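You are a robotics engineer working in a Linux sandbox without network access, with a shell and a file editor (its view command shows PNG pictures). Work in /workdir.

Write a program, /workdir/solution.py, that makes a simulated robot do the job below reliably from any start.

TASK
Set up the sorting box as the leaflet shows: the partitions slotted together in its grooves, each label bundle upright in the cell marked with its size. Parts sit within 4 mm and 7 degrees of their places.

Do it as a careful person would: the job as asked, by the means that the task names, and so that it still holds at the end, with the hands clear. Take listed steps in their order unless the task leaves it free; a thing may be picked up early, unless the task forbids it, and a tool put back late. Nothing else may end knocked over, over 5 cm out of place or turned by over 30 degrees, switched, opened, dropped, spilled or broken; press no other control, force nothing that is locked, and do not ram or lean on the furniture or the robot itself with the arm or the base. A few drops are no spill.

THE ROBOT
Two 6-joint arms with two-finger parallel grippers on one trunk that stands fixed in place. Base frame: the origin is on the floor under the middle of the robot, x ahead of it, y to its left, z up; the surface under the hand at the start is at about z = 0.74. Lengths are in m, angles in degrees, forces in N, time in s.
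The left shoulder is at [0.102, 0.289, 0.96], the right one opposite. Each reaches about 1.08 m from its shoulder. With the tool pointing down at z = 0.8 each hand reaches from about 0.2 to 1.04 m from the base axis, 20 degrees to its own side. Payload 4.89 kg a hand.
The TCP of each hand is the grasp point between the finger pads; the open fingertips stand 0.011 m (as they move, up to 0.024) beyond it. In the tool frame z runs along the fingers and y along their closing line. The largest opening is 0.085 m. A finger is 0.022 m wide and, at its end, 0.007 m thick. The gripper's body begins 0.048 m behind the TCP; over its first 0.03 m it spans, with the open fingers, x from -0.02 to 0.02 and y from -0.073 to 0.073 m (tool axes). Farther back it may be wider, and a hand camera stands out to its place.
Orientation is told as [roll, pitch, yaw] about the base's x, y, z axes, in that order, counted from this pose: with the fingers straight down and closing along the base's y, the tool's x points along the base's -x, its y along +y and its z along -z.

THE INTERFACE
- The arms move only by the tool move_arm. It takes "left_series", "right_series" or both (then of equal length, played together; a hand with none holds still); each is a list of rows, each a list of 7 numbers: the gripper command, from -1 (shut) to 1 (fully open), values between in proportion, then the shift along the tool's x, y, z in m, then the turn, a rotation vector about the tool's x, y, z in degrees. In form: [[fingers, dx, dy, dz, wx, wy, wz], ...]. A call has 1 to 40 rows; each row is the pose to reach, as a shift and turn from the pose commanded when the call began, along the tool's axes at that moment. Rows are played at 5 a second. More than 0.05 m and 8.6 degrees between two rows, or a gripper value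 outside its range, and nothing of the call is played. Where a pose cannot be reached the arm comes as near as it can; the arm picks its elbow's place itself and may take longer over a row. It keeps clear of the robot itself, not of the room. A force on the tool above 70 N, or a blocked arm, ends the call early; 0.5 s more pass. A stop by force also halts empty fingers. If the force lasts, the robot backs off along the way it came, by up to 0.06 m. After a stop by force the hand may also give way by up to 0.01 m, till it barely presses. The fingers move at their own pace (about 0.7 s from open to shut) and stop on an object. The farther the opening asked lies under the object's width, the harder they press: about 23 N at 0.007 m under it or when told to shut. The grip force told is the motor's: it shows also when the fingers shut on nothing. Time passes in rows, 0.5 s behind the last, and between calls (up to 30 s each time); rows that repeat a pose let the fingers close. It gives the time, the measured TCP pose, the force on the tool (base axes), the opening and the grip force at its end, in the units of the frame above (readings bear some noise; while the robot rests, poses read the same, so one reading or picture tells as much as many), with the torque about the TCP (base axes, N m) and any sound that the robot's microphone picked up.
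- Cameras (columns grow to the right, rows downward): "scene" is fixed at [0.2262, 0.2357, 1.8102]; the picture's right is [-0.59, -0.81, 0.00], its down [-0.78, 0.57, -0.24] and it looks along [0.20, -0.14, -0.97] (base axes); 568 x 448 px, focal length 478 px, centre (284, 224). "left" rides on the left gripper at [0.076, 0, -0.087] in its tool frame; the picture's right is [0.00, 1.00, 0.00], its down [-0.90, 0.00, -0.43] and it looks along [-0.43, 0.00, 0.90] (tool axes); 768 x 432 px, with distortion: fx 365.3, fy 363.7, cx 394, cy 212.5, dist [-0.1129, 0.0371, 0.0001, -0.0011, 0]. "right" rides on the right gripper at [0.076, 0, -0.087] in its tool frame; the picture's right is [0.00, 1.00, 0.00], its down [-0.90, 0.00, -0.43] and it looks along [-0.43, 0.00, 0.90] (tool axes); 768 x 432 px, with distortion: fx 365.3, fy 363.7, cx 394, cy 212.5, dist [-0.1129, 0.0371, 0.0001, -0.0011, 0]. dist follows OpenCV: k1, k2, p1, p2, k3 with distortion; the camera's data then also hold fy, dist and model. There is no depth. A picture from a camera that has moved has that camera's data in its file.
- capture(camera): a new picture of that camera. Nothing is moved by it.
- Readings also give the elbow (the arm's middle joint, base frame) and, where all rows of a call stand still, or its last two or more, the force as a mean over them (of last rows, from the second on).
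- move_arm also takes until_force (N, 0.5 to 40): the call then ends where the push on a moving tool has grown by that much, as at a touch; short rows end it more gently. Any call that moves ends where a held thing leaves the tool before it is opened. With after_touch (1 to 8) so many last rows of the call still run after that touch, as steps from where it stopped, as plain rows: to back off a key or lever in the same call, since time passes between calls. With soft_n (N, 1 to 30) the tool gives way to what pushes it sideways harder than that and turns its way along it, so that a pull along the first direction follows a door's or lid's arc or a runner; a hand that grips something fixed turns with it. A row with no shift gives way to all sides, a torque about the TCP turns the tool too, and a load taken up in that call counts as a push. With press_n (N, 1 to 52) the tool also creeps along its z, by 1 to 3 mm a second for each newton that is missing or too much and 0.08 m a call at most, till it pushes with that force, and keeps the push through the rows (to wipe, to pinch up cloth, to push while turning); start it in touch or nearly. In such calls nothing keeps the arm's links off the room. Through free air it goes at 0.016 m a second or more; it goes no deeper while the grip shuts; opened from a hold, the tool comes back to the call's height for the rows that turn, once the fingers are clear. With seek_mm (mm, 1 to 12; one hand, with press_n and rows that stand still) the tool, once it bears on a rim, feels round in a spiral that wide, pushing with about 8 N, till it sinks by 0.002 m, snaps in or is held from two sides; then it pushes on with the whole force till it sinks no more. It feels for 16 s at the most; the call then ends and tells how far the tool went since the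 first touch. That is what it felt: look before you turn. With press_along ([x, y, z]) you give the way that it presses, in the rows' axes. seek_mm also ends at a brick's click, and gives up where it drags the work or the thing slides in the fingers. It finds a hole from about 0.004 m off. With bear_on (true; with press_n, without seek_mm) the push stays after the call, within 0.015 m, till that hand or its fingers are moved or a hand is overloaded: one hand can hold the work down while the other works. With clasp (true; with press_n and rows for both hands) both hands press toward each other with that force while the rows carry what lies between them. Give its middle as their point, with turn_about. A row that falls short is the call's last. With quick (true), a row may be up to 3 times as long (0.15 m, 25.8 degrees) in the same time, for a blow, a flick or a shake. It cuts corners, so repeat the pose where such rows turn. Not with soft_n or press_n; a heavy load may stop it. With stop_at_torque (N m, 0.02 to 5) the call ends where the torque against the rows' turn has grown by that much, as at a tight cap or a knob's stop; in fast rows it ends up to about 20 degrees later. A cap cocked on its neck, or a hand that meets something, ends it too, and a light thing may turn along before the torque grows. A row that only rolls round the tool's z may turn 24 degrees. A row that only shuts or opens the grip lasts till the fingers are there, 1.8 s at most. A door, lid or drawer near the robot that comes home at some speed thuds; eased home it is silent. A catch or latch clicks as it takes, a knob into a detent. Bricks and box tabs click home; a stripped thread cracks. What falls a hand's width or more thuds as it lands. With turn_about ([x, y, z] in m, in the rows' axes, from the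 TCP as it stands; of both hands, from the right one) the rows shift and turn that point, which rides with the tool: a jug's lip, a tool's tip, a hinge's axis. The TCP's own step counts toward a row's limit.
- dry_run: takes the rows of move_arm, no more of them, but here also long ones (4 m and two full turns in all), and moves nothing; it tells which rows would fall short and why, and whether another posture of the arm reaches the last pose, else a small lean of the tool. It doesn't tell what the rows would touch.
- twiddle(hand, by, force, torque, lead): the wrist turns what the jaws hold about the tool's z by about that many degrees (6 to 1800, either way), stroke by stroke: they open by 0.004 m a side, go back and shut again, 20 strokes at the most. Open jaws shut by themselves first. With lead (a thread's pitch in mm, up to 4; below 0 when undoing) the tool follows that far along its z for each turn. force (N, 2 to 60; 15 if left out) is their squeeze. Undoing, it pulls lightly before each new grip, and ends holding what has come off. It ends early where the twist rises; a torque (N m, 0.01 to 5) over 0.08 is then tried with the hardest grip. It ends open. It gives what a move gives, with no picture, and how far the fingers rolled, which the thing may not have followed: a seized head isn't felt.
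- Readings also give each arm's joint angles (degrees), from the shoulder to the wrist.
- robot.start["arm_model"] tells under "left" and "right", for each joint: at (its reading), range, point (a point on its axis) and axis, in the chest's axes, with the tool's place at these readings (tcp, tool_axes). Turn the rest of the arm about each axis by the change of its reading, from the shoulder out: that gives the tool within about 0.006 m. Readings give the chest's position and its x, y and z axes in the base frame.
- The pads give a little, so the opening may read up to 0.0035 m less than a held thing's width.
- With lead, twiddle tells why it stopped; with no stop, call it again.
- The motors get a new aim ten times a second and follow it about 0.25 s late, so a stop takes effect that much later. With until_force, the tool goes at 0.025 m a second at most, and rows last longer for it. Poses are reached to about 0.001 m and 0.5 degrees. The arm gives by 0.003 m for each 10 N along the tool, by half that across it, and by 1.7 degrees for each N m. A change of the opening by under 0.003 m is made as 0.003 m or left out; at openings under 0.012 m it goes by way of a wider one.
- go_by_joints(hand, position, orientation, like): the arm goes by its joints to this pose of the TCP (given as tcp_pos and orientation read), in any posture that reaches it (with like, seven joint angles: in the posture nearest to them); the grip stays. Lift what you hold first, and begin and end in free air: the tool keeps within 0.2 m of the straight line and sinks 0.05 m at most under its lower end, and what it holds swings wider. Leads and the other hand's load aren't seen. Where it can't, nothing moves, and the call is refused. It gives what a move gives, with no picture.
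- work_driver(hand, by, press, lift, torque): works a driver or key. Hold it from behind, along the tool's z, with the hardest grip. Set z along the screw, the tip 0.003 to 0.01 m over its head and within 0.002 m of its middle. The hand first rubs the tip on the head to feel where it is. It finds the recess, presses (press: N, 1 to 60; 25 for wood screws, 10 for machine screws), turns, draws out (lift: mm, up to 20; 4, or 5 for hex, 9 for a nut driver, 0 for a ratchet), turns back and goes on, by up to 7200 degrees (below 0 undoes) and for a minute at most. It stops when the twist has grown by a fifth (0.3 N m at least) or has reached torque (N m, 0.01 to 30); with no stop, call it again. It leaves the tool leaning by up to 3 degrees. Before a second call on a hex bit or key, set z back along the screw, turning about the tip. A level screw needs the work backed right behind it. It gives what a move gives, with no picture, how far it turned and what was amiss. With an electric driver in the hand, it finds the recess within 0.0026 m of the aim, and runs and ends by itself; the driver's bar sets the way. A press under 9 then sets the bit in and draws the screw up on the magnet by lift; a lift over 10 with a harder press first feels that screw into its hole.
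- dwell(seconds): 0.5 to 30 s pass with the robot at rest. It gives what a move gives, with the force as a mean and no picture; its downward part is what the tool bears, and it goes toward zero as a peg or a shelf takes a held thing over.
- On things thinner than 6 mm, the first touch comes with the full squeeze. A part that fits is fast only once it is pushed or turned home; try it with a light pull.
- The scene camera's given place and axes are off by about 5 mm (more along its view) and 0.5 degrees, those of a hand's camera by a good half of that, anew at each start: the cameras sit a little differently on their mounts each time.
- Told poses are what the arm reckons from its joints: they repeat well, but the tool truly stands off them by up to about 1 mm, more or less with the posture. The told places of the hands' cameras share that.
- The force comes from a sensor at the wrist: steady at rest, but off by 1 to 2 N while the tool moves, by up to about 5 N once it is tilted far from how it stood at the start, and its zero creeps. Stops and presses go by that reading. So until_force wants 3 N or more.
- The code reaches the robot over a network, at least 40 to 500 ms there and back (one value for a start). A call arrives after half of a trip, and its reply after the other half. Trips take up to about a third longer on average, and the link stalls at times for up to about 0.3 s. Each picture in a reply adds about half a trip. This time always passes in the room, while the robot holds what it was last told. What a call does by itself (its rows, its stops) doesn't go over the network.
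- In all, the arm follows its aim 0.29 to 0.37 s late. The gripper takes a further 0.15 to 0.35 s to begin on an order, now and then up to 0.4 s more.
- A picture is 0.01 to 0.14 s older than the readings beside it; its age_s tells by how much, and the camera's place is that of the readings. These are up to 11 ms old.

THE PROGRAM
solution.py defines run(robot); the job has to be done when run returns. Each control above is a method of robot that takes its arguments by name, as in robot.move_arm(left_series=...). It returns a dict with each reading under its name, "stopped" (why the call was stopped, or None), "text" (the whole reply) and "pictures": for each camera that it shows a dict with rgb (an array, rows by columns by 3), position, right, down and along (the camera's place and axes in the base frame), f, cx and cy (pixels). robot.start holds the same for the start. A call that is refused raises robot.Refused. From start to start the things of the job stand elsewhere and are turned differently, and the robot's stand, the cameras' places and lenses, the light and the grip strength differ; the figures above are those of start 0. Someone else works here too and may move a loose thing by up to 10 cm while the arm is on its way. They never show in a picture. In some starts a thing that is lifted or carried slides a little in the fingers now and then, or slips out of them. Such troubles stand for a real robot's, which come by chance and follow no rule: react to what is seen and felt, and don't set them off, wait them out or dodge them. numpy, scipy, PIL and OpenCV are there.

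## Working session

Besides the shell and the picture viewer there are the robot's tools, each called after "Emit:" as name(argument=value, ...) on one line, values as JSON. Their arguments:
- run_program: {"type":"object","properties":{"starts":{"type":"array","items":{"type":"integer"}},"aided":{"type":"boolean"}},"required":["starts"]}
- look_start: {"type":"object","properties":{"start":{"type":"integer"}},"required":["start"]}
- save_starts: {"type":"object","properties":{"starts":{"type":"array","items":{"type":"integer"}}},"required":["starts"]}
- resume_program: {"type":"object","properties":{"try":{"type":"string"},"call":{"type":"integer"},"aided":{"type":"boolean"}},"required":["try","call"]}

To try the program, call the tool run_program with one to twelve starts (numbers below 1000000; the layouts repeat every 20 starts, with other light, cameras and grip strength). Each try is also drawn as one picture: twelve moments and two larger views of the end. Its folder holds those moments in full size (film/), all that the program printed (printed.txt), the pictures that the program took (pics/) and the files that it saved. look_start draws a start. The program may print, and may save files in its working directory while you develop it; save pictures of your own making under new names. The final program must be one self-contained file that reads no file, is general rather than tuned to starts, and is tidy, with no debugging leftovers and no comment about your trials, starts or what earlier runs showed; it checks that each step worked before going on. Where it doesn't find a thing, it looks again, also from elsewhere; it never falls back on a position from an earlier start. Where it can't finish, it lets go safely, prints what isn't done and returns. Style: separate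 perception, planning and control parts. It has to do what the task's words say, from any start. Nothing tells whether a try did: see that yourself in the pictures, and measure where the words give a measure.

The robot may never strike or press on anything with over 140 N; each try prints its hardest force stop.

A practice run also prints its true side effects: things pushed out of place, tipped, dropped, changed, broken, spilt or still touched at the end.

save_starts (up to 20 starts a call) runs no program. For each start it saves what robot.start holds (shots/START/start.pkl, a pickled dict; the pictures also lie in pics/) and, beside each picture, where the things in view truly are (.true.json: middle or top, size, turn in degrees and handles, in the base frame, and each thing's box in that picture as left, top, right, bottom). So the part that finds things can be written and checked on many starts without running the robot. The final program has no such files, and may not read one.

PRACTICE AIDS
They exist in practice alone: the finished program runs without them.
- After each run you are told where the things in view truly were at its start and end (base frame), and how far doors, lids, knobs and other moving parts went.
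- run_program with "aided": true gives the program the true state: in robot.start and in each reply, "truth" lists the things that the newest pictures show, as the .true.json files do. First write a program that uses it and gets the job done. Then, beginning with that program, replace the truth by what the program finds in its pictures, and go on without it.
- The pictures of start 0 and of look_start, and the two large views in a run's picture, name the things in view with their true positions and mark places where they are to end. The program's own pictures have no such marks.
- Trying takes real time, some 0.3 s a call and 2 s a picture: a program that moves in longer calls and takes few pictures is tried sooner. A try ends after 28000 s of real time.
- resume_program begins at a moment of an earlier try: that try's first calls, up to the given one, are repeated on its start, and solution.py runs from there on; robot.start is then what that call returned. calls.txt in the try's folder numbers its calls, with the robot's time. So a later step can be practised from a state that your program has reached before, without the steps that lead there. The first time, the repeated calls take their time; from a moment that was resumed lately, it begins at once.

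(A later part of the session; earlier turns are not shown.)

```bash
cd /workdir && ls -la . src dev runs && cat src/10_geometry.py src/20_models.py
```

```text
.:
total 44
drwxr-xr-x  9 agent agent 4096 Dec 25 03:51 .
drwxr-xr-x 22 root  root  4096 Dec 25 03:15 ..
drwxr-xr-x  2 agent agent 4096 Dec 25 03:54 dev
drwxr-xr-x  2 agent agent 4096 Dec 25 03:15 pics
drwxr-xr-x 14 agent agent 4096 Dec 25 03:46 runs
drwxr-xr-x 22 agent agent 4096 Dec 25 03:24 shots
-rw-r--r--  1 agent agent 2746 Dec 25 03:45 solution.py
drwxr-xr-x  2 agent agent 4096 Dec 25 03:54 src
drwxr-xr-x  3 agent agent 4096 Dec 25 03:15 start0
drwxr-xr-x  2 agent agent 4096 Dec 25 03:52 tmp

dev:
total 44
drwxr-xr-x 2 agent agent 4096 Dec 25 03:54 .
drwxr-xr-x 9 agent agent 4096 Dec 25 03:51 ..
-rw-r--r-- 1 agent agent 1456 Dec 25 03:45 base.py
-rwxr-xr-x 1 agent agent   63 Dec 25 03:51 build.sh
-rw-r--r-- 1 agent agent 2850 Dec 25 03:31 cal0.py
-rw-r--r-- 1 agent agent 1245 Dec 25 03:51 common.py
-rw-r--r-- 1 agent agent  730 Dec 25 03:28 mont.py
-rw-r--r-- 1 agent agent 1203 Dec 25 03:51 t1.py
-rw-r--r-- 1 agent agent 2628 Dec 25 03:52 t2.py
-rw-r--r-- 1 agent agent 1731 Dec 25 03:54 t3.py
-rw-r--r-- 1 agent agent 1651 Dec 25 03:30 vis.py

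runs:
total 56
drwxr-xr-x 14 agent agent 4096 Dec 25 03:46 .
drwxr-xr-x  9 agent agent 4096 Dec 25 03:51 ..
drwxr-xr-x  4 agent agent 4096 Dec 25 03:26 002_start0
drwxr-xr-x  4 agent agent 4096 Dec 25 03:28 003_start0
drwxr-xr-x  4 agent agent 4096 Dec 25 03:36 004_start0
drwxr-xr-x  4 agent agent 4096 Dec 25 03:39 005_start0
drwxr-xr-x  4 agent agent 4096 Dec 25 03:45 006_start22
drwxr-xr-x  4 agent agent 4096 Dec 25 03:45 006_start23
drwxr-xr-x  4 agent agent 4096 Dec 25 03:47 007_start22
drwxr-xr-x  4 agent agent 4096 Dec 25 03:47 007_start23
drwxr-xr-x  4 agent agent 4096 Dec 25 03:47 007_start24
drwxr-xr-x  4 agent agent 4096 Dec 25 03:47 007_start25
drwxr-xr-x  4 agent agent 4096 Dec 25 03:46 007_start29
drwxr-xr-x  4 agent agent 4096 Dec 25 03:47 007_start35

src:
total 48
drwxr-xr-x 2 agent agent  4096 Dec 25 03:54 .
drwxr-xr-x 9 agent agent  4096 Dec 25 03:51 ..
-rw-r--r-- 1 agent agent  3806 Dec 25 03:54 10_geometry.py
-rw-r--r-- 1 agent agent  8549 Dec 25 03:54 20_models.py
-rw-r--r-- 1 agent agent 10264 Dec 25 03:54 30_view.py
-rw-r--r-- 1 agent agent  9066 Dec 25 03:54 35_search.py
"""Sets up the label sorting box: partitions into the grooves, label bundles into their cells.

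Parts of this file: geometry, models of the things, perception, planning, control, the job.
Poses are 4 x 4 matrices, lengths are in metres and angles in degrees unless said otherwise.
"""
import functools
import itertools

import cv2
import numpy as np
from scipy.spatial.transform import Rotation

MM = 1e-3
X, Y, Z = np.eye(3)


# ======================================================================================
# Geometry
# ======================================================================================

def turn(axis, degrees):
    return Rotation.from_rotvec(np.multiply(axis, degrees), degrees=True).as_matrix()


def pose(position=(0, 0, 0), rotation=np.eye(3)):
    result = np.eye(4)
    result[:3, :3], result[:3, 3] = rotation, position
    return result


def inverse(p):
    return pose(-p[:3, :3].T @ p[:3, 3], p[:3, :3].T)


def apply(p, points):
    return np.asarray(points) @ p[:3, :3].T + p[:3, 3]


def shifted(p, shift):
    """The pose moved along the base axes."""
    return pose(p[:3, 3] + shift, p[:3, :3])


def raised(p, height):
    return shifted(p, Z * height)


def to_twist(p):
    """Shift and rotation vector (radians) of a pose."""
    return np.r_[p[:3, 3], Rotation.from_matrix(p[:3, :3]).as_rotvec()]


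def from_twist(twist):
    return pose(twist[:3], Rotation.from_rotvec(twist[3:]).as_matrix())


def gap(a, b):
    """Distance and angle between two poses."""
    twist = to_twist(inverse(a) @ b)
    return np.linalg.norm(twist[:3]), np.degrees(np.linalg.norm(twist[3:]))


def unit(vectors):
    return vectors / (np.linalg.norm(vectors, axis=-1, keepdims=True) + 1e-12)


def angle_between(a, b):
    return np.degrees(np.arccos(np.clip(unit(a) @ unit(b), -1, 1)))


def heading(vector):
    return np.degrees(np.arctan2(vector[1], vector[0]))


def spread(millimetres, degrees):
    """Standard deviations of a twist."""
    return np.r_[np.broadcast_to(millimetres, 3) * MM, np.radians(np.broadcast_to(degrees, 3))]


def block(xs, ys, zs):
    """A cuboid as its low and its high corner, from its spans in millimetres."""
    return np.sort(np.array([xs, ys, zs], float).T, axis=0) * MM


def corners(cuboid):
    return np.array(list(itertools.product(*cuboid.T)))


def first_hit(frame, blocks, eye, targets, grow=0.0):
    """How far along the way from the eye to each target a block is met (1 is the target)."""
    local = inverse(frame)
    start = apply(local, eye)
    way = apply(local, targets) - start
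    way[np.abs(way) < 1e-9] = 1e-9
    nearest = np.full(way.shape[:-1], np.inf)
    for low, high in blocks:
        a, b = (low - grow - start) / way, (high + grow - start) / way
        enter, leave = np.minimum(a, b).max(-1), np.maximum(a, b).min(-1)
        nearest = np.where((enter < leave) & (enter > 0), np.minimum(nearest, enter), nearest)
    return nearest


def distance_to(frame, blocks, points):
    """Signed distance of each point from the nearest block."""
    local = apply(inverse(frame), points)
    nearest = np.full(local.shape[:-1], np.inf)
    for low, high in blocks:
        outside = np.maximum(low - local, local - high)
        signed = np.linalg.norm(np.maximum(outside, 0), axis=-1) + np.minimum(outside.max(-1), 0)
        nearest = np.minimum(nearest, signed)
    return nearest


def skin(blocks, step):
    """Points on the faces of the blocks, at most a step apart."""
    points = []
    for low, high in blocks:
        counts = np.ceil((high - low) / step).astype(int) + 1
        index = np.indices(counts).reshape(3, -1).T
        on_face = ((index == 0) | (index == counts - 1)).any(1)
        points.append(low + (high - low) * index[on_face] / (counts - 1))
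    return np.vstack(points)


# ======================================================================================
# Models of the things (given in millimetres)
# ======================================================================================

SIZES = {"S": "yellow", "M": "green", "L": "blue", "XL": "red", "XXL": "orange", "XXXL": "white"}
CELLS = dict(zip(SIZES, [(x, y) for y in (18, -18) for x in (-48, 0, 48)]))
# Ranges of hue (degrees), saturation and brightness under white light.
COLOUR_RANGES = {
    "yellow": ((41, 53), (0.48, 1), (30, 999)), "green": ((124, 142), (0.34, 1), (22, 999)),
    "blue": ((207, 227), (0.42, 1), (25, 999)), "red": ((-7, 12), (0.42, 1), (25, 999)),
    "orange": ((22, 32), (0.64, 1), (35, 999)), "white": ((-999, 999), (0, 0.15), (80, 999)),
    "black": ((-999, 999), (0, 0.16), (0, 62)), "wood": ((24, 34), (0.36, 0.6), (90, 999)),
    "pale wood": ((34, 45), (0.17, 0.42), (65, 999)), "dark wood": ((16, 26), (0.25, 0.66), (28, 112)),
    "mat": ((151, 169), (0.2, 0.42), (20, 999))}
COLOURS = list(COLOUR_RANGES)
FLOOR, RIM = 12 * MM, 46 * MM
CROSS_GROOVES = (-24 * MM, 24 * MM)
BUNDLE_HALF = np.array([21, 15, 24]) * MM
PLATE, PLATE_HEIGHT, TAB_HEIGHT = 3 * MM, 34 * MM, 9 * MM
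BOARD_THICKNESS, RAIL_HEIGHT = 9 * MM, 8 * MM


class Shape:
    """What a thing is made of: solid blocks, visible edges and coloured patches.

    rests are the rotations in which it can lie on a level surface.
    """

    def __init__(self, blocks, lines, patches, rests):
        self.blocks, self.rests = blocks, rests
        self.corners = np.vstack([corners(b) for b in blocks])
        self.middle = (self.corners.min(0) + self.corners.max(0)) / 2
        self.skin = skin(blocks, 5 * MM)
        points, tangents, owners = [], [], []
        for number, (a, b) in enumerate(np.array(lines, float) * MM):
            count = max(1, int(np.linalg.norm(b - a) / (2.5 * MM)) - 1)
            points += [a + (b - a) * (k + 1) / (count + 1) for k in range(count)]
            tangents += [unit(b - a)] * count
            owners += [number] * count
        self.edge_points, self.edge_tangents = np.array(points), np.array(tangents)
        self.edge_lines = np.array(owners)
        self.spots = np.vstack([spots for spots, _, _ in patches])
        self.spot_normals = np.vstack([[normal] * len(spots) for spots, normal, _ in patches])
        self.spot_colours = np.hstack([[COLOURS.index(colour)] * len(spots)
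                                       for spots, _, colour in patches])
        self.main_colours = np.flatnonzero(np.bincount(self.spot_colours) > len(self.spots) / 4)


def patch(xs, ys, zs, normal, colour):
    return np.array(list(itertools.product(xs, ys, zs)), float) * MM, normal, colour


def loop(points):
    return list(zip(points, points[1:] + points[:1]))


def rectangle(x, y, half_x, half_y, z):
    return loop([(x + a * half_x, y + b * half_y, z) for a, b in ((1, 1), (-1, 1), (-1, -1), (1, -1))])


def box_shape():
    """Origin in the middle of the underside, x along the rows from S to L."""
    blocks = [block((-79.5, 79.5), (-43.5, 43.5), (0, 12))]
    lines = rectangle(0, 0, 79.5, 43.5, 46) + rectangle(0, 0, 79.5, 43.5, 0)
    patches = []
    for s in (-1, 1):
        blocks += [block((-79.5, 79.5), (s * 34.5, s * 43.5), (0, 46)),
                   block((s * 70.5, s * 79.5), (-43.5, 43.5), (0, 46))]
        lines += [((s * 79.5, y, 0), (s * 79.5, y, 46)) for y in (-43.5, 43.5)]
        lines += [((x - 20, s * 34.5, 46), (x + 20, s * 34.5, 46)) for x in (-48, 0, 48)]
        lines += [((s * 70.5, y - 14, 46), (s * 70.5, y + 14, 46)) for y in (-18, 18)]
        patches += [patch(np.linspace(-76, 76, 14), [s * 40], [46], Z, "wood"),
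                    patch([s * 76], np.linspace(-28, 28, 6), [46], Z, "wood")]
    for size, (x, y) in CELLS.items():
        lines += rectangle(x, y, 19, 13, 12.3)
        patches += [patch([x - 15, x - 5, x + 5, x + 15], [y - 10, y + 10], [12.3], Z, SIZES[size])]
    return Shape(blocks, lines, patches, [turn(Z, 0), turn(Z, 180)])


def bundle_shape(colour):
    """Origin in the middle, z towards the lettered top, x across the coloured band."""
    lines, patches = [], []
    for x in (-21, -15.1, 15.1, 21):
        y, z = (14.7, 23.7) if abs(x) == 21 else (15, 24)
        lines += loop([(x, y, z), (x, -y, z), (x, -y, -z), (x, y, -z)])
    for a, b in itertools.product((-1, 1), repeat=2):
        lines += [((-15, a * 15, b * 24), (15, a * 15, b * 24))]
    for s in (-1, 1):
        patches += [patch([-12, 0, 12], [-12, 12], [s * 24], s * Z, colour),
                    patch([-13, 13], [-7, 7], [s * 24], s * Z, colour),
                    patch([-18, 18], [-12, -4, 4, 12], [s * 24], s * Z, "black"),
                    patch([-12, 0, 12], [s * 15], [-21.5, -9, 9, 22], s * Y, colour),
                    patch([-18, 18], [s * 15], [-21, -10, 0, 10, 21], s * Y, "black"),
                    patch([s * 21], [-12, 0, 12], [-21, -7, 7, 21], s * X, "black")]
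    rests = [turn(X, 0), turn(X, 90), turn(Y, 90)]
    return Shape([block((-21, 21), (-15, 15), (-24, 24))], lines, patches, rests)


def partition_shape(half_outline, blocks, colour, patches):
    """Origin in the middle of the lower edge, x along it, z up; the outline is mirrored in x."""
    outline = half_outline + [(-x, z) for x, z in reversed(half_outline)]
    lines, sides = [], []
    for s in (-1, 1):
        lines += [line for line in loop([(x, s * 1.5, z) for x, z in outline])
                  if np.linalg.norm(np.subtract(*line)) > 6]
        sides += [patch(xs, [s * 1.5], zs, s * Y, colour) for xs, zs in patches]
    tops = [patch(xs, [0], [max(zs) + 2], Z, colour) for xs, zs in patches]
    return Shape(blocks, lines, sides + tops, [turn(X, 0), turn(X, 90), turn(X, -90)])


def holder_shape(half):
    """The two rails between which a partition stands at first."""
    blocks = [block((-half, half), (s * 2, s * 9), (0, 8)) for s in (-1, 1)]
    lines = rectangle(0, 0, half, 9, 8) + rectangle(0, 0, half, 9, 0)
    tops = patch(np.linspace(3 - half, half - 3, 8), [-5.5, 5.5], [8], Z, "wood")
    return Shape(blocks, lines, [tops], [turn(Z, 0)])


BOX = box_shape()
BUNDLES = {size: bundle_shape(colour) for size, colour in SIZES.items()}
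LONG = partition_shape(
    [(20, 34), (22, 32), (22, 17), (26, 17), (26, 32), (28, 34), (70.5, 34), (73, 31.5), (73, 2),
     (71, 0)],
    [block((-73, 73), (-1.5, 1.5), (0, 34))], "pale wood",
    [([-70, -58, -45, -32, -16, -5, 5, 16, 32, 45, 58, 70], [3, 13, 23, 32])])
CROSS = partition_shape(
    [(11, 43), (14, 34), (34.5, 34), (37, 31.5), (37, 2), (35, 0), (4, 0), (2, 2), (2, 17)],
    [block((-37, 37), (-1.5, 1.5), (0, 34)), block((-12.5, 12.5), (-1.5, 1.5), (34, 43))],
    "dark wood", [([-34, -26, -18, 18, 26, 34], [3, 13, 23, 32]), ([-8, 8], [13, 27, 41])])
HOLDERS = {LONG: holder_shape(60), CROSS: holder_shape(30.5)}

FULL_OPENING = 85 * MM
CAMERA_IN_TOOL = np.array([76, 0, -87]) * MM


def fingertip(opening):
    """How far the fingertips stand beyond the TCP; they swing forward as they close."""
    return np.sqrt(0.0575 ** 2 - (0.037 - (FULL_OPENING - opening) / 2) ** 2) - 0.033


def gripper_blocks(opening):
    """The hand in its tool frame: pads first, then links, palm, wrist and camera."""
    inner, tip = opening / 2 / MM, fingertip(opening) / MM
    blocks = [block((-11, 11), (s * inner, s * (inner + 7)), (tip - 38, tip)) for s in (-1, 1)]
    for s in (-1, 1):
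        blocks += [block((-8, 8), (s * (inner + 7), s * (inner + 13)), (tip - 38, tip - 6)),
                   block((-19, 19), (s * inner, s * (inner + 16)), (tip - 48, tip - 37)),
                   block((-14, 14), (s * inner, s * (inner + 32)), (tip - 58, tip - 43)),
                   block((-19, 19), (s * 0.6 * inner, s * (52 + inner / 2)), (-92, tip - 56))]
    return blocks + [block((-20, 20), (-42, 42), (-103, -48)), block((-56, -30), (-18, 18), (-122, -85)),
                     block((-38, 38), (-38, 38), (-190, -103)), block((64, 98), (-16, 16), (-117, -84))]


class Thing:
    """A shape at a place."""

    def __init__(self, name, shape, place=None):
        self.name, self.shape, self.pose = name, shape, place

    @property
    def middle(self):
        return apply(self.pose, self.shape.middle)

    @property
    def solid(self):
        return self.pose, self.shape.blocks

    @property
    def heights(self):
        z = apply(self.pose, self.shape.corners)[:, 2]
        return z.min(), z.max()

    def at(self, place):
        return Thing(self.name, self.shape, place)
```

```bash
cd /workdir && cat src/30_view.py src/35_search.py
```

```text
# ======================================================================================
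# Perception
# ======================================================================================

SURE, LIKELY = 0.8, 0.6    # qualities of a fit


class Camera:
    """A hand camera: how it truly sits on its mount and how it tints the picture."""

    def __init__(self):
        self.fix = np.eye(4)
        self.slack = spread(3, 0.3)
        self.gains = None


def white_balance(image):
    """Gains that make the table and the leaflet grey, at a standard brightness."""
    pixels = image[::4, ::4].reshape(-1, 3)
    gains = np.ones(3, np.float32)
    for tint in (0.35, 0.2, 0.12):
        balanced = pixels * gains
        grey = (balanced.min(1) > (1 - tint) * balanced.max(1)) & (pixels.max(1) < 250)
        grey &= pixels.mean(1) > 0.55 * np.percentile(pixels.mean(1), 95)
        if grey.sum() > 200:
            level = np.median(pixels[grey], axis=0)
            gains = level.mean() / level * np.clip(165 / level.mean(), 0.7, 1.5) ** 0.5
    return gains.astype(np.float32)


def colour_evidence(image):
    """For each pixel and colour, from 100 (surely that colour) to -100 (surely not)."""
    hue, saturation, value = cv2.split(cv2.cvtColor(image, cv2.COLOR_RGB2HSV))
    hue = (hue + 60) % 360 - 60
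    brightness = np.log(value + 1)
    layers = []
    for hues, saturations, values in COLOUR_RANGES.values():
        noise = 2 / (value + 1)
        excess = np.maximum.reduce([
            np.maximum(hues[0] - hue, hue - hues[1]) / (4 + 60 * noise),
            (np.maximum(saturations[0] - saturation, saturation - saturations[1]) - noise) / 0.06,
            np.maximum(np.log(values[0] + 1) - brightness, brightness - np.log(values[1] + 1)) / 0.2])
        layers.append((100 - 100 * np.clip(excess, 0, 2)).astype(np.int8))
    return np.stack(layers, -1)


class View:
    """One picture with its place; hands are the grippers that may hide things in it."""

    def __init__(self, picture, camera, hands):
        axes = np.column_stack([picture["right"], picture["down"], picture["along"]])
        self.told = pose(picture["position"], Rotation.from_matrix(axes).as_matrix())
        self.camera, self.hands = camera, hands
        self.pose = self.told @ camera.fix
        self.focal = np.array([picture["f"], picture.get("fy", picture["f"])], np.float32)
        self.centre = np.array([picture["cx"], picture["cy"]], np.float32)
        self.distortion = [float(k) for k in picture.get("dist", np.zeros(5))]
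        self.height, self.width = picture["rgb"].shape[:2]
        self.image = cv2.GaussianBlur(picture["rgb"].astype(np.float32), (0, 0), 0.8)
        if camera.gains is None:
            camera.gains = white_balance(self.image)

    def evidence(self):
        return colour_evidence(self.image * self.camera.gains)

    def rays(self):
        """The lines of sight through every fourth pixel, at depth 1 in the camera's axes."""
        grid = np.stack(np.meshgrid(np.arange(0, self.width, 4), np.arange(0, self.height, 4)), -1) + 1.5
        flat = cv2.undistortPoints(((grid - self.centre) / self.focal).reshape(-1, 1, 2), np.eye(3),
                                   np.array(self.distortion)).reshape(grid.shape)
        return np.dstack([flat, np.ones(grid.shape[:2])])

    def depth_map(self, others):
        """Depth of the hands and the known things at every fourth pixel."""
        targets = apply(self.pose, self.rays)
        depth = np.full(targets.shape[:2], np.inf)
        for solid in self.hands + [other.solid for other in others]:
            depth = np.minimum(depth, first_hit(*solid, self.eye, targets, 0.5 * MM))
        return depth

    @property
    def eye(self):
        return self.pose[:3, 3]

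    def pixels(self, local):
        """Pixels of points given in the camera's axes; far outside for what it cannot see."""
        k1, k2, p1, p2, k3 = self.distortion
        depth = np.maximum(local[..., 2], 1e-3)
        x, y = local[..., 0] / depth, local[..., 1] / depth
        r2 = np.minimum(x * x + y * y, 3)
        radial = 1 + r2 * (k1 + r2 * (k2 + r2 * k3))
        bent = np.stack([x * radial + 2 * p1 * x * y + p2 * (r2 + 2 * x * x),
                         y * radial + 2 * p2 * x * y + p1 * (r2 + 2 * y * y)], -1)
        return np.where((r2 < 3)[..., None], bent * self.focal + self.centre, -1000)

    def project(self, points):
        return self.pixels(apply(inverse(self.pose), points))

    def contains(self, pixels, margin=3):
        return ((pixels[..., 0] >= margin) & (pixels[..., 0] < self.width - 1 - margin)
                & (pixels[..., 1] >= margin) & (pixels[..., 1] < self.height - 1 - margin))

    def colours_at(self, pixels):
        grid = pixels.reshape(len(pixels), -1, 2).astype(np.float32)
        values = cv2.remap(self.image, grid, None, cv2.INTER_CUBIC, borderMode=cv2.BORDER_REPLICATE)
        return values.reshape(pixels.shape[:-1] + (3,))

    def sees(self, thing, points, others):
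        """Which of the thing's points lie in the picture with nothing in front of them."""
        seen = self.contains(self.project(points))
        seen &= first_hit(*thing.solid, self.eye, points, -0.45 * MM) > 1
        length = np.linalg.norm(points - self.eye, axis=1)
        for solid in self.hands + [other.solid for other in others]:
            seen &= (1 - first_hit(*solid, self.eye, points, 1 * MM)) * length < 2 * MM
        return seen


def find_edges(view, points, tangents, reach):
    """Looks across each expected edge for the true one. Gives its pixel, normal and contrast."""
    pixels = view.project(points)
    along = unit(view.project(points + tangents * MM) - pixels)
    across = along[:, ::-1] * (1, -1)
    steps = np.arange(-reach - 1, reach + 1.1, 0.5)
    grid = (pixels[:, None, None] + steps[:, None, None] * across[:, None, None]
            + np.array([-1.5, 0, 1.5])[:, None] * along[:, None, None])
    profile = view.colours_at(grid).mean(2)
    slope, steps = np.linalg.norm(profile[:, 2:] - profile[:, :-2], axis=-1), steps[1:-1]
    inner = slope[:, 1:-1]
    peaks = (inner >= slope[:, :-2]) & (inner > slope[:, 2:])
    merit = peaks * np.sqrt(inner) * np.exp(-0.5 * (steps[1:-1] / reach) ** 2)
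    rows, best = np.arange(len(points)), merit.argmax(1)
    a, b, c = (slope[rows, best + k] for k in range(3))
    offset = steps[best + 1] + 0.25 * np.clip((a - c) / (a - 2 * b + c - 1e-9), -1, 1)
    return pixels + offset[:, None] * across, across, b * peaks[rows, best]


def visible_edges(view, thing, others):
    points = apply(thing.pose, thing.shape.edge_points)
    seen = view.sees(thing, points, [other for other in others if other is not thing])
    return seen, points[seen], thing.shape.edge_tangents[seen] @ thing.pose[:3, :3].T


def refine(views, priors, others=(), reaches=(6, 4, 3, 2), calibrate=False):
    """Moves things until their edges lie on those in the pictures.

    priors maps each thing to the spread by which it may leave its pose, in its own axes. Each view
    may give a little as well. With calibrate, the place of the camera on its mount is found too.
    """
    things = list(priors)
    mount = views[0].camera.fix
    spreads = np.hstack([*priors.values(), *(view.camera.slack for view in views),
                         spread(3, 0.3) if calibrate else spread(1e-3, 1e-4)])
    if calibrate:
        spreads[6 * len(things):-6] = np.tile(spread(0.25, 0.03), len(views))
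    starts = [thing.pose for thing in things]
    state = np.zeros((len(spreads) // 6, 6))

    def settle():
        for thing, start, twist in zip(things, starts, state):
            thing.pose = start @ from_twist(twist)
        if calibrate:
            views[0].camera.fix = mount @ from_twist(state[-1])
        for view, twist in zip(views, state[len(things):]):
            view.pose = view.told @ view.camera.fix @ from_twist(twist)

    settle()
    for reach in reaches:
        matches = []
        for (i, thing), (j, view) in itertools.product(enumerate(things), enumerate(views)):
            seen, points, tangents = visible_edges(view, thing, [*things, *others])
            if len(points):
                matches.append((i, j, thing.shape.edge_points[seen],
                                *find_edges(view, points, tangents, reach)))
        for _ in range(3):
            normal, pull = np.diag(spreads ** -2.0), -state.ravel() / spreads ** 2
            for i, j, local, found, across, contrast in matches:
                view, points = views[j], apply(things[i].pose, local)
                error = ((view.project(points) - found) * across).sum(1)
                slope = np.stack([((view.project(points + d * 1e-5) - found) * across).sum(1) - error
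                                  for d in (X, Y, Z)], 1) / 1e-5
                jacobian = np.zeros((len(points), len(state), 6))
                for k, frame, sign in ((i, things[i].pose, 1), (len(things) + j, view.pose, -1),
                                       (-1, view.pose, -1)):
                    direction = slope @ frame[:3, :3]
                    lever = apply(inverse(frame), points)
                    jacobian[:, k] = sign * np.hstack([direction, np.cross(lever, direction)])
                jacobian = jacobian.reshape(len(points), -1)
                weight = np.clip((contrast - 1.5) / 8, 0, 1) / (1 + (error / (0.25 * reach)) ** 2)
                normal += jacobian.T @ (jacobian * weight[:, None]) * 2
                pull -= jacobian.T @ (error * weight) * 2
            scaled = np.linalg.solve(normal * np.outer(spreads, spreads), pull * spreads)
            state += (scaled * spreads).reshape(-1, 6)
            settle()


def edge_support(views, thing, others=()):
    """The share of the thing's visible edge points that the pictures bear out, and their number."""
    hits = []
    for view in views:
        _, points, tangents = visible_edges(view, thing, others)
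        if len(points):
            found, _, contrast = find_edges(view, points, tangents, 2)
            hits += list((np.linalg.norm(found - view.project(points), axis=1) < 1.2) & (contrast > 2.5))
    return (np.mean(hits) if hits else 0.0), len(hits)


class Matcher:
    """Rates poses of a shape by how well its colours match some pictures."""

    def __init__(self, views, shape, others):
        self.views, self.shape, self.others = views, shape, others
        self.depths = [view.depth_map(others) for view in views]
        self.random = np.random.default_rng(0)

    @staticmethod
    def look_up(view, depth, local):
        """Columns and rows of points, and whether nothing known stands in front of them."""
        pixels = view.pixels(local)
        inside = view.contains(pixels, 1)
        columns, rows = np.moveaxis(np.where(inside[..., None], pixels + 0.5, 0).astype(int), -1, 0)
        return columns, rows, inside & (depth[rows // 4, columns // 4] > local[..., 2] - 3 * MM)

    def rate(self, poses):
        """From 1 for a full match to -1; what cannot be seen draws the rating towards 0."""
        if len(poses) > 2000:
            return np.hstack([self.rate(poses[k:k + 2000]) for k in range(0, len(poses), 2000)])
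        spots, normals = self.shape.spots.astype(np.float32), self.shape.spot_normals.astype(np.float32)
        total, weights = np.zeros(len(poses)), np.full(len(poses), 1e-6)
        for view, depth in zip(self.views, self.depths):
            relative = (inverse(view.pose) @ poses).astype(np.float32)
            turned = relative[:, :3, :3].transpose(0, 2, 1)
            local = spots @ turned + relative[:, None, :3, 3]
            facing = np.maximum(-((normals @ turned) * unit(local)).sum(-1) - 0.1, 0)
            columns, rows, seen = self.look_up(view, depth, local)
            total += (facing * seen * view.evidence[rows, columns, self.shape.spot_colours]).sum(1)
            weights += (facing * np.where(seen, 1, 0.15)).sum(1)
        return total / 100 / weights

    def likely(self, places):
        """Which places have the shape's main colours close by in most pictures that show them."""
        votes, counts = np.zeros(len(places)), np.zeros(len(places))
        radius = max(0.025, np.ptp(self.shape.corners, axis=0)[1] * 0.6)
        for view, depth in zip(self.views, self.depths):
            local = apply(inverse(view.pose), places)
            columns, rows, seen = self.look_up(view, depth, local)
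            free = np.isinf(depth).repeat(4, 0).repeat(4, 1)[:view.height, :view.width]
            close = seen.copy()
            for colour in self.shape.main_colours:
                mask = cv2.medianBlur(((view.evidence[..., colour] > 30) & free).astype(np.uint8), 3)
                distance = cv2.distanceTransform(1 - mask, cv2.DIST_L2, 3)
                close &= distance[rows, columns] * local[:, 2] / view.focal[0] < radius
            votes += close
            counts += seen
        return (votes >= 0.6 * counts) & (votes >= min(2, len(self.views)))

    def climb(self, poses, spreads, rounds=10, keep=3):
        """Improves poses by random steps that shrink, and drops the weaker ones on the way."""
        centre = pose(self.shape.middle)
        for scale in np.geomspace(1, 0.15, rounds):
            twists = self.random.normal(size=(len(poses), 40, 6)) * spreads * scale
            twists *= self.random.random(twists.shape) < 0.6
            twists[:, 0] = 0
            steps = np.tile(np.eye(4), (len(poses) * 40, 1, 1))
            steps[:, :3, :3] = Rotation.from_rotvec(twists[..., 3:].reshape(-1, 3)).as_matrix()
            steps[:, :3, 3] = twists[..., :3].reshape(-1, 3)
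            trials = poses[:, None] @ centre @ steps.reshape(-1, 40, 4, 4) @ inverse(centre)
            ratings = self.rate(trials.reshape(-1, 4, 4)).reshape(-1, 40)
            order = np.argsort(-ratings.max(1))[:max(keep, int(len(poses) * 0.75))]
            poses = trials[order, ratings.argmax(1)[order]]
        return poses[:keep]

    def quality(self, thing):
        """Joins the match of colours and the support of edges; about 1 for a right pose."""
        support, count = edge_support(self.views, thing, self.others)
        colours = self.rate(thing.pose[None])[0]
        return (0.5 * colours + 0.7 * support - 0.1) * min(1, count / 40)

    def best(self, thing, poses, spreads):
        """Fits each pose to the edges. Gives the best one as a thing, and its quality."""
        trials = [thing.at(p) for p in poses]
        for trial in trials:
            refine(self.views, {trial: spreads}, self.others, (4, 3, 2, 2))
        return max(((trial, self.quality(trial)) for trial in trials), key=lambda pair: pair[1])


def resting_poses(shape, places, step=10):
    """Every way for the shape to lie with its middle over one of the places, on their level."""
    poses = []
    for rest, yaw in itertools.product(shape.rests, range(0, 180, step)):
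        rotation = turn(Z, yaw) @ rest
        lift = -((shape.corners - shape.middle) @ rotation[2]).min()
        batch = np.tile(pose(Z * lift - rotation @ shape.middle, rotation), (len(places), 1, 1))
        batch[:, :3, 3] += places
        poses.append(batch)
    return np.concatenate(poses)


def search(views, thing, others, area, levels):
    """Looks for a thing all over an area (low and high x, y). Gives it and its quality."""
    matcher = Matcher(views, thing.shape, others)
    step = 10 * MM if thing.shape is BOX else 7 * MM
    places = np.array(list(itertools.product(*(np.arange(a, b, step) for a, b in zip(*area)), levels)))
    places = places[matcher.likely(places + Z * 0.02)]
    if not len(places):
        return None, 0.0
    places = places[matcher.random.permutation(len(places))[:900]]
    poses = resting_poses(thing.shape, places, 15 if thing.shape in BUNDLES.values() else 10)
    ranked, starts = poses[np.argsort(-matcher.rate(poses))[:1500]], []
    while len(ranked) and len(starts) < 24:
        starts.append(ranked[0])
        near = np.linalg.norm(ranked[:, :3, 3] - ranked[0, :3, 3], axis=1) < 0.015
        alike = np.abs(np.einsum("kij,ij->kj", ranked[:, :3, :3], ranked[0, :3, :3])).min(1) > 0.94
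        ranked = ranked[~(near & alike)]
    tilt = 0.3 if thing.shape is BOX else 10
    poses = matcher.climb(np.array(starts), spread(5, (tilt, tilt, 8)), keep=5)
    return matcher.best(thing, poses, spread(5, (tilt, tilt, 8)))


def follow(views, thing, others, spreads):
    """Finds a thing again close to its pose. Gives it and its quality."""
    matcher = Matcher(views, thing.shape, others)
    found = matcher.best(thing, [thing.pose], spreads)
    if found[1] < SURE:
        poses = matcher.climb(np.tile(thing.pose, (6, 1, 1)), spreads)
        found = max(found, matcher.best(thing, poses, spreads), key=lambda pair: pair[1])
    return found


def face_pictures(views, thing, others, middle, right, up, size):
    """Squared-up grey pictures of a flat part of a thing (in its axes), each with a weight."""
    xs, ys = (np.arange(-s / 2, s / 2 + 0.1, 0.5) * MM for s in size)
    points = apply(thing.pose, middle + xs[None, :, None] * right - ys[:, None, None] * up)
    normal = thing.pose[:3, :3] @ np.cross(right, up)
    for view in views:
        sight = view.eye - points.mean((0, 1))
        facing = unit(sight) @ normal
        probes = points[::6, ::6].reshape(-1, 3)
        if facing > 0.25 and view.sees(thing, probes, others).all():
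            yield view.colours_at(view.project(points)).max(-1), facing ** 2 / (sight @ sight)


def ink(grey):
    return np.clip(1 - grey / np.percentile(grey, 80) - 0.08, 0, 1)


def right_way_up(views, bundle, others):
    """The bundle's pose with z towards its top: the size is printed there and high on its faces."""
    vote = 0.0
    for s in (-1, 1):
        for grey, weight in face_pictures(views, bundle, others, s * Y * 0.015, -s * X, Z, (24, 42)):
            vote += weight * (ink(grey)[2:24].mean() - ink(grey)[-24:-2].mean())
        for grey, weight in face_pictures(views, bundle, others, s * Z * 0.024, X, s * Y, (24, 22)):
            vote += weight * s * (ink(grey)[12:-12].mean() - 0.025)
    return bundle.pose @ pose(rotation=turn(X, 180 * (vote < 0)))


def lettering(pictures):
    """The print in the best of some face pictures, brought to a standard place and size."""
    grey, _ = max(pictures, key=lambda pair: pair[1], default=(None, 0))
    if grey is None or ink(grey).sum() < 5:
        return None
    moments = cv2.moments(ink(grey))
    steps = np.linspace(-2.2, 2.2, 25, dtype=np.float32)
    xs, ys = (moments[mean] / moments["m00"] + steps * np.sqrt(moments[square] / moments["m00"])
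              for mean, square in (("m10", "mu20"), ("m01", "mu02")))
    letters = cv2.remap(ink(grey), *np.float32(np.meshgrid(xs, ys)), cv2.INTER_LINEAR)
    return (letters - letters.mean()) / letters.std()


def reading_pose(views, bundle, others, mark):
    """The bundle's pose, half turned if its top then reads the same way as its cell's mark."""
    letters = lettering(face_pictures(views, bundle, others, Z * 0.024, X, Y, (28, 22)))
    if letters is None or mark is None:
        return bundle.pose
    return bundle.pose @ pose(rotation=turn(Z, 180 * ((letters - letters[::-1, ::-1]) * mark).sum().__lt__(0)))
```

```bash
cd /workdir && cat dev/common.py dev/t3.py dev/t1.py dev/build.sh dev/mont.py; cat solution.py; cat dev/base.py
```

```text
import sys,glob,pickle,time,os
os.chdir('/workdir')
exec(''.join(open(f).read() for f in sorted(glob.glob('/workdir/src/[0-9]*.py'))),globals())
np.set_printoptions(precision=2,suppress=True,linewidth=200)
DOWN_=np.diag([-1.,1,-1])
def toolpose(d,side='left'): return pose(d[side+'_tcp_pos'],Rotation.from_euler('xyz',d[side+'_orientation'],degrees=True).as_matrix()@DOWN_)
def load_survey(path,cam=None):
    S=pickle.load(open(path,'rb')); cam=cam or Camera()
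    views=[View(d['pic'],cam,[(toolpose(d),gripper_blocks(min(d['left_opening'],0.085)))]) for d in S]
    T={}
    for d in S:
        for t in d['truth']:
            if 'centre' in t and 'yaw' in t: T[(t['name'],tuple(np.round(t['centre'],2)))]=t
    return views,list(T.values()),cam
def draw(view,things,scale=2,others=(),crop=None):
    im=cv2.resize(np.clip(view.image,0,255).astype(np.uint8)[:,:,::-1],None,fx=scale,fy=scale,interpolation=cv2.INTER_CUBIC)
    for t in things:
        if t.pose is None: continue
        seen,p,_=visible_edges(view,t,[o for o in [*things,*others] if o.pose is not None])
        for u in view.project(p): cv2.circle(im,tuple(np.round(((u+0.5)*scale-0.5)*16).astype(int)),int(12),(255,0,255),-1,cv2.LINE_AA,4)
    return im[::-1,::-1].copy()
exec(open('/workdir/dev/common.py').read())
import json
for f in sorted(glob.glob('runs/007*/survey.pkl')):
    views,T,cam=load_survey(f); st=int(f[14:16])
    t0=time.time()
    box,q=search(views[:1],Thing('box',BOX),[],([0.2,-0.4],[0.8,0.4]),[0.749]); print(st,'box',box.pose[:3,3]*1e3,heading(box.pose[:3,0]),round(q,2),round(time.time()-t0,1))
    refine(views[:5],{box:spread(10,(.1,.1,3))},reaches=(8,5,3),calibrate=True)
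    refine(views,{box:spread(10,(.1,.1,3))},reaches=(8,5,3,2,2),calibrate=True); cam.slack=spread(0.25,0.03)
    order=json.load(open(f'shots/{st%20}/pics/000_scene.true.json'))['things']
    TB=dict(zip(SIZES,[t for t in order if 'bundle' in t['name']]))
    c=box.pose[:3,3]; area=(c[:2]-[0.28,0.35],c[:2]+[0.25,0.33]); known=[box]; vs=[views[i] for i in(0,1,2,3,4,8)]
    marks={s:lettering(face_pictures(views,box,[],np.array([*CELLS[s],12.3])*MM,X,Y,(35,22))) for s in SIZES}
    for s in SIZES:
        t0=time.time()
        th,q=search(vs,Thing(s,BUNDLES[s]),known,area,[c[2]-0.003])
        if th is None: print('   none',s); continue
        th.pose=right_way_up(views,th,known); th.pose=reading_pose(views,th,known,marks[s])
        print('  ',s,round(q,2),(th.pose[:3,3]-TB[s]['centre'])*1e3,'yaw',round(heading(th.pose[:3,0])),TB[s]['yaw'],'tilt',round(angle_between(th.pose[:3,2],Z)),TB[s]['tilt'],round(time.time()-t0,1)); known.append(th)
    for sh in(LONG,CROSS,CROSS,CROSS):
        t0=time.time()
        th,q=search(vs,Thing('p',sh),known,area,[c[2]])
        if th is None: print('   none'); continue
        r=to_twist(inverse(box.pose)@th.pose)
        print('   part',round(q,2),r[:3]*1e3,np.degrees(r[3:]),round(time.time()-t0,1)); known+=[th,Thing('h',HOLDERS[sh],th.pose)]
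exec(open('/workdir/dev/common.py').read())
for f in sorted(glob.glob('runs/007*/survey.pkl')):
    views,T,cam=load_survey(f)
    b=[t for t in T if t['name']=='sorting box'][0]
    tp=pose([*b['centre'][:2],0.749],turn(Z,b['yaw']))
    box=Thing('box',BOX,tp); t0=time.time()
    refine(views[:5],{box:spread(10,(.1,.1,3))},reaches=(8,5,3),calibrate=True)
    refine(views,{box:spread(10,(.1,.1,3))},reaches=(8,5,3,2,2),calibrate=True)
    e=to_twist(inverse(tp)@box.pose); c=to_twist(cam.fix)
    print(f[9:16],'box',e[:3]*1e3,np.degrees(e[3:]),'cam',c[:3]*1e3,np.degrees(c[3:]),np.round(edge_support(views,box),2),round(time.time()-t0,1))
    print('    slack',np.array([to_twist(inverse(v.told@cam.fix)@v.pose)[:3]*1e3 for v in views]).std(0))
    cam.slack=spread(0.25,0.03)
    for t in T:
        if 'partition' in t['name']:
            tp=pose([*t['centre'][:2],0.749],turn(Z,t['yaw'])); th=Thing('p',LONG if 'long' in t['name'] else CROSS,shifted(tp,box.pose[:3,3]-[*b['centre'][:2],0.749]))
            refine(views,{th:spread(3,(1,.3,1))},[box]); r=to_twist(inverse(box.pose)@th.pose)
            print('    ',t['name'],r[:3]*1e3,np.degrees(r[3:]),np.round(edge_support(views,th,[box]),2))
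#!/bin/bash
cd /workdir; cat src/[0-9]*.py > ${1:-solution.py}
import sys,cv2,numpy as np
# usage: mont.py out cols scale rot files...
out,cols,sc,rot=sys.argv[1],int(sys.argv[2]),float(sys.argv[3]),int(sys.argv[4])
ims=[]
for f in sys.argv[5:]:
    im=cv2.imread(f)
    if rot: im=im[::-1,::-1].copy()
    im=cv2.resize(im,None,fx=sc,fy=sc,interpolation=cv2.INTER_CUBIC if sc>1 else cv2.INTER_AREA)
    cv2.putText(im,'/'.join(f.split('/')[-3:]).replace('/pics',''),(4,14),0,0.45,(255,0,255),1)
    ims.append(im)
h=max(i.shape[0] for i in ims); w=max(i.shape[1] for i in ims)
ims=[cv2.copyMakeBorder(i,0,h-i.shape[0],0,w-i.shape[1],0) for i in ims]
while len(ims)%cols: ims.append(np.zeros_like(ims[0]))
cv2.imwrite(out,np.vstack([np.hstack(ims[i:i+cols]) for i in range(0,len(ims),cols)]))
import numpy as np, pickle
from scipy.spatial.transform import Rotation as Rot
R0=np.diag([-1.,1,-1])
def rpy(r=0,p=0,y=0): return Rot.from_euler('xyz',[r,p,y],degrees=True).as_matrix()@R0
class Arm:
    def __init__(s,robot,side):
        s.robot,s.side=robot,side; s.grip=1.0; s.upd(robot.start)
    def upd(s,r):
        s.r=r; s.p=np.array(r[s.side+'_tcp_pos'],float); s.R=rpy(*r[s.side+'_orientation'])
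        s.F=np.array(r[s.side+'_contact_force']); s.op=r[s.side+'_opening']
    def go(s,p=None,R=None,grip=None,step=0.04,ang=8,hold=0,**kw):
        p=s.p if p is None else np.array(p,float); R=s.R if R is None else R
        if grip is not None: s.grip=grip
        d=s.R.T@(p-s.p); w=Rot.from_matrix(s.R.T@R).as_rotvec(degrees=True)
        n=int(max(1,np.ceil(np.linalg.norm(d)/step),np.ceil(np.linalg.norm(w)/ang)))
        rows=[[s.grip,*(d*k/n),*(w*k/n)] for k in range(1,n+1)]
        rows+= [rows[-1]]*hold
        r=s.robot.move_arm(**{s.side+'_series':[[float(v) for v in x] for x in rows]},**kw); s.upd(r)
        if 0: print(s.side,'go',p.round(4),'->',s.p,r[s.side+'_orientation'],'F',s.F,'op',s.op,'t',r['time'],r['stopped'],list(r.get('pictures',{}).keys()))
        return r
    def look(s,cam,Rc_pitch,yaw=0,roll=0):
        R=rpy(roll,Rc_pitch,yaw); p=np.array(cam)-R@np.array([0.076,0,-0.087])
        s.go(p,R,hold=2); return s.robot.capture(camera=s.side)
def truth(r,name): return [t for t in r['truth'] if t['name']==name]
def run(robot):
    b=np.array(truth(robot.start,'sorting box')[0]['centre']); b[2]=0.749
    L=Arm(robot,'left'); Rr=Arm(robot,'right')
    out=[]
    def look(*a):
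        r=L.look(*a); out.append({k:L.r[k] for k in('left_tcp_pos','left_orientation','left_opening','left_joint angles')}|{'truth':r['truth'],'pic':r['pictures']['left']})
    Rr.go([0.5,-0.45,1.15])
    L.go([L.p[0],L.p[1],1.14])
    look([0.47,0,1.25],25)
    for c,p,y in [((0,-0.13,0.38),25,0),((-0.15,-0.05,0.33),0,0),((0,0.13,0.38),25,0),((0,0.2,0.33),0,-90),((0,0.076,0.2),0,-90),((-0.076,0,0.2),0,0),((0,-0.076,0.2),0,90),((0,-0.2,0.33),0,90)]:
        look(b+c,p,y)
    pickle.dump(out,open('survey.pkl','wb'))
    lying=[t for t in robot.start['truth'] if t['name']=='label bundle' and t['tilt']>60]
    if len(lying)==2:
        c=np.array(lying[0]['centre']); d=np.array(lying[1]['centre'])
        L.look(c+[-0.08,0,0.2],0,0)
        L.look(d+[0,0,0.25],0,0)
        L.look(d+[0.06,0.08,0.2],0,-125)
        L.go([0.5,0.05,1.0],rpy(0,0,0))
        Rr.go([0.5,-0.3,1.1],rpy(0,0,90))
        Rr.look([0.48,-0.35,1.08],-65,90)
        L.go(R=rpy(0,0,-90),hold=2); robot.capture(camera='right')
        L.go(grip=0,hold=4); robot.capture(camera='right')
        L.go(grip=-1,hold=4); robot.capture(camera='right')
import numpy as np, pickle
from scipy.spatial.transform import Rotation as Rot
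R0=np.diag([-1.,1,-1])
def rpy(r=0,p=0,y=0): return Rot.from_euler('xyz',[r,p,y],degrees=True).as_matrix()@R0
class Arm:
    def __init__(s,robot,side):
        s.robot,s.side=robot,side; s.grip=1.0; s.upd(robot.start)
    def upd(s,r):
        s.r=r; s.p=np.array(r[s.side+'_tcp_pos'],float); s.R=rpy(*r[s.side+'_orientation'])
        s.F=np.array(r[s.side+'_contact_force']); s.op=r[s.side+'_opening']
    def go(s,p=None,R=None,grip=None,step=0.04,ang=8,hold=0,**kw):
        p=s.p if p is None else np.array(p,float); R=s.R if R is None else R
        if grip is not None: s.grip=grip
        d=s.R.T@(p-s.p); w=Rot.from_matrix(s.R.T@R).as_rotvec(degrees=True)
        n=int(max(1,np.ceil(np.linalg.norm(d)/step),np.ceil(np.linalg.norm(w)/ang)))
        rows=[[s.grip,*(d*k/n),*(w*k/n)] for k in range(1,n+1)]
        rows+= [rows[-1]]*hold
        r=s.robot.move_arm(**{s.side+'_series':[[float(v) for v in x] for x in rows]},**kw); s.upd(r)
        if 0: print(s.side,'go',p.round(4),'->',s.p,r[s.side+'_orientation'],'F',s.F,'op',s.op,'t',r['time'],r['stopped'],list(r.get('pictures',{}).keys()))
        return r
    def look(s,cam,Rc_pitch,yaw=0,roll=0):
        R=rpy(roll,Rc_pitch,yaw); p=np.array(cam)-R@np.array([0.076,0,-0.087])
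        s.go(p,R,hold=2); return s.robot.capture(camera=s.side)
def truth(r,name): return [t for t in r['truth'] if t['name']==name]
```

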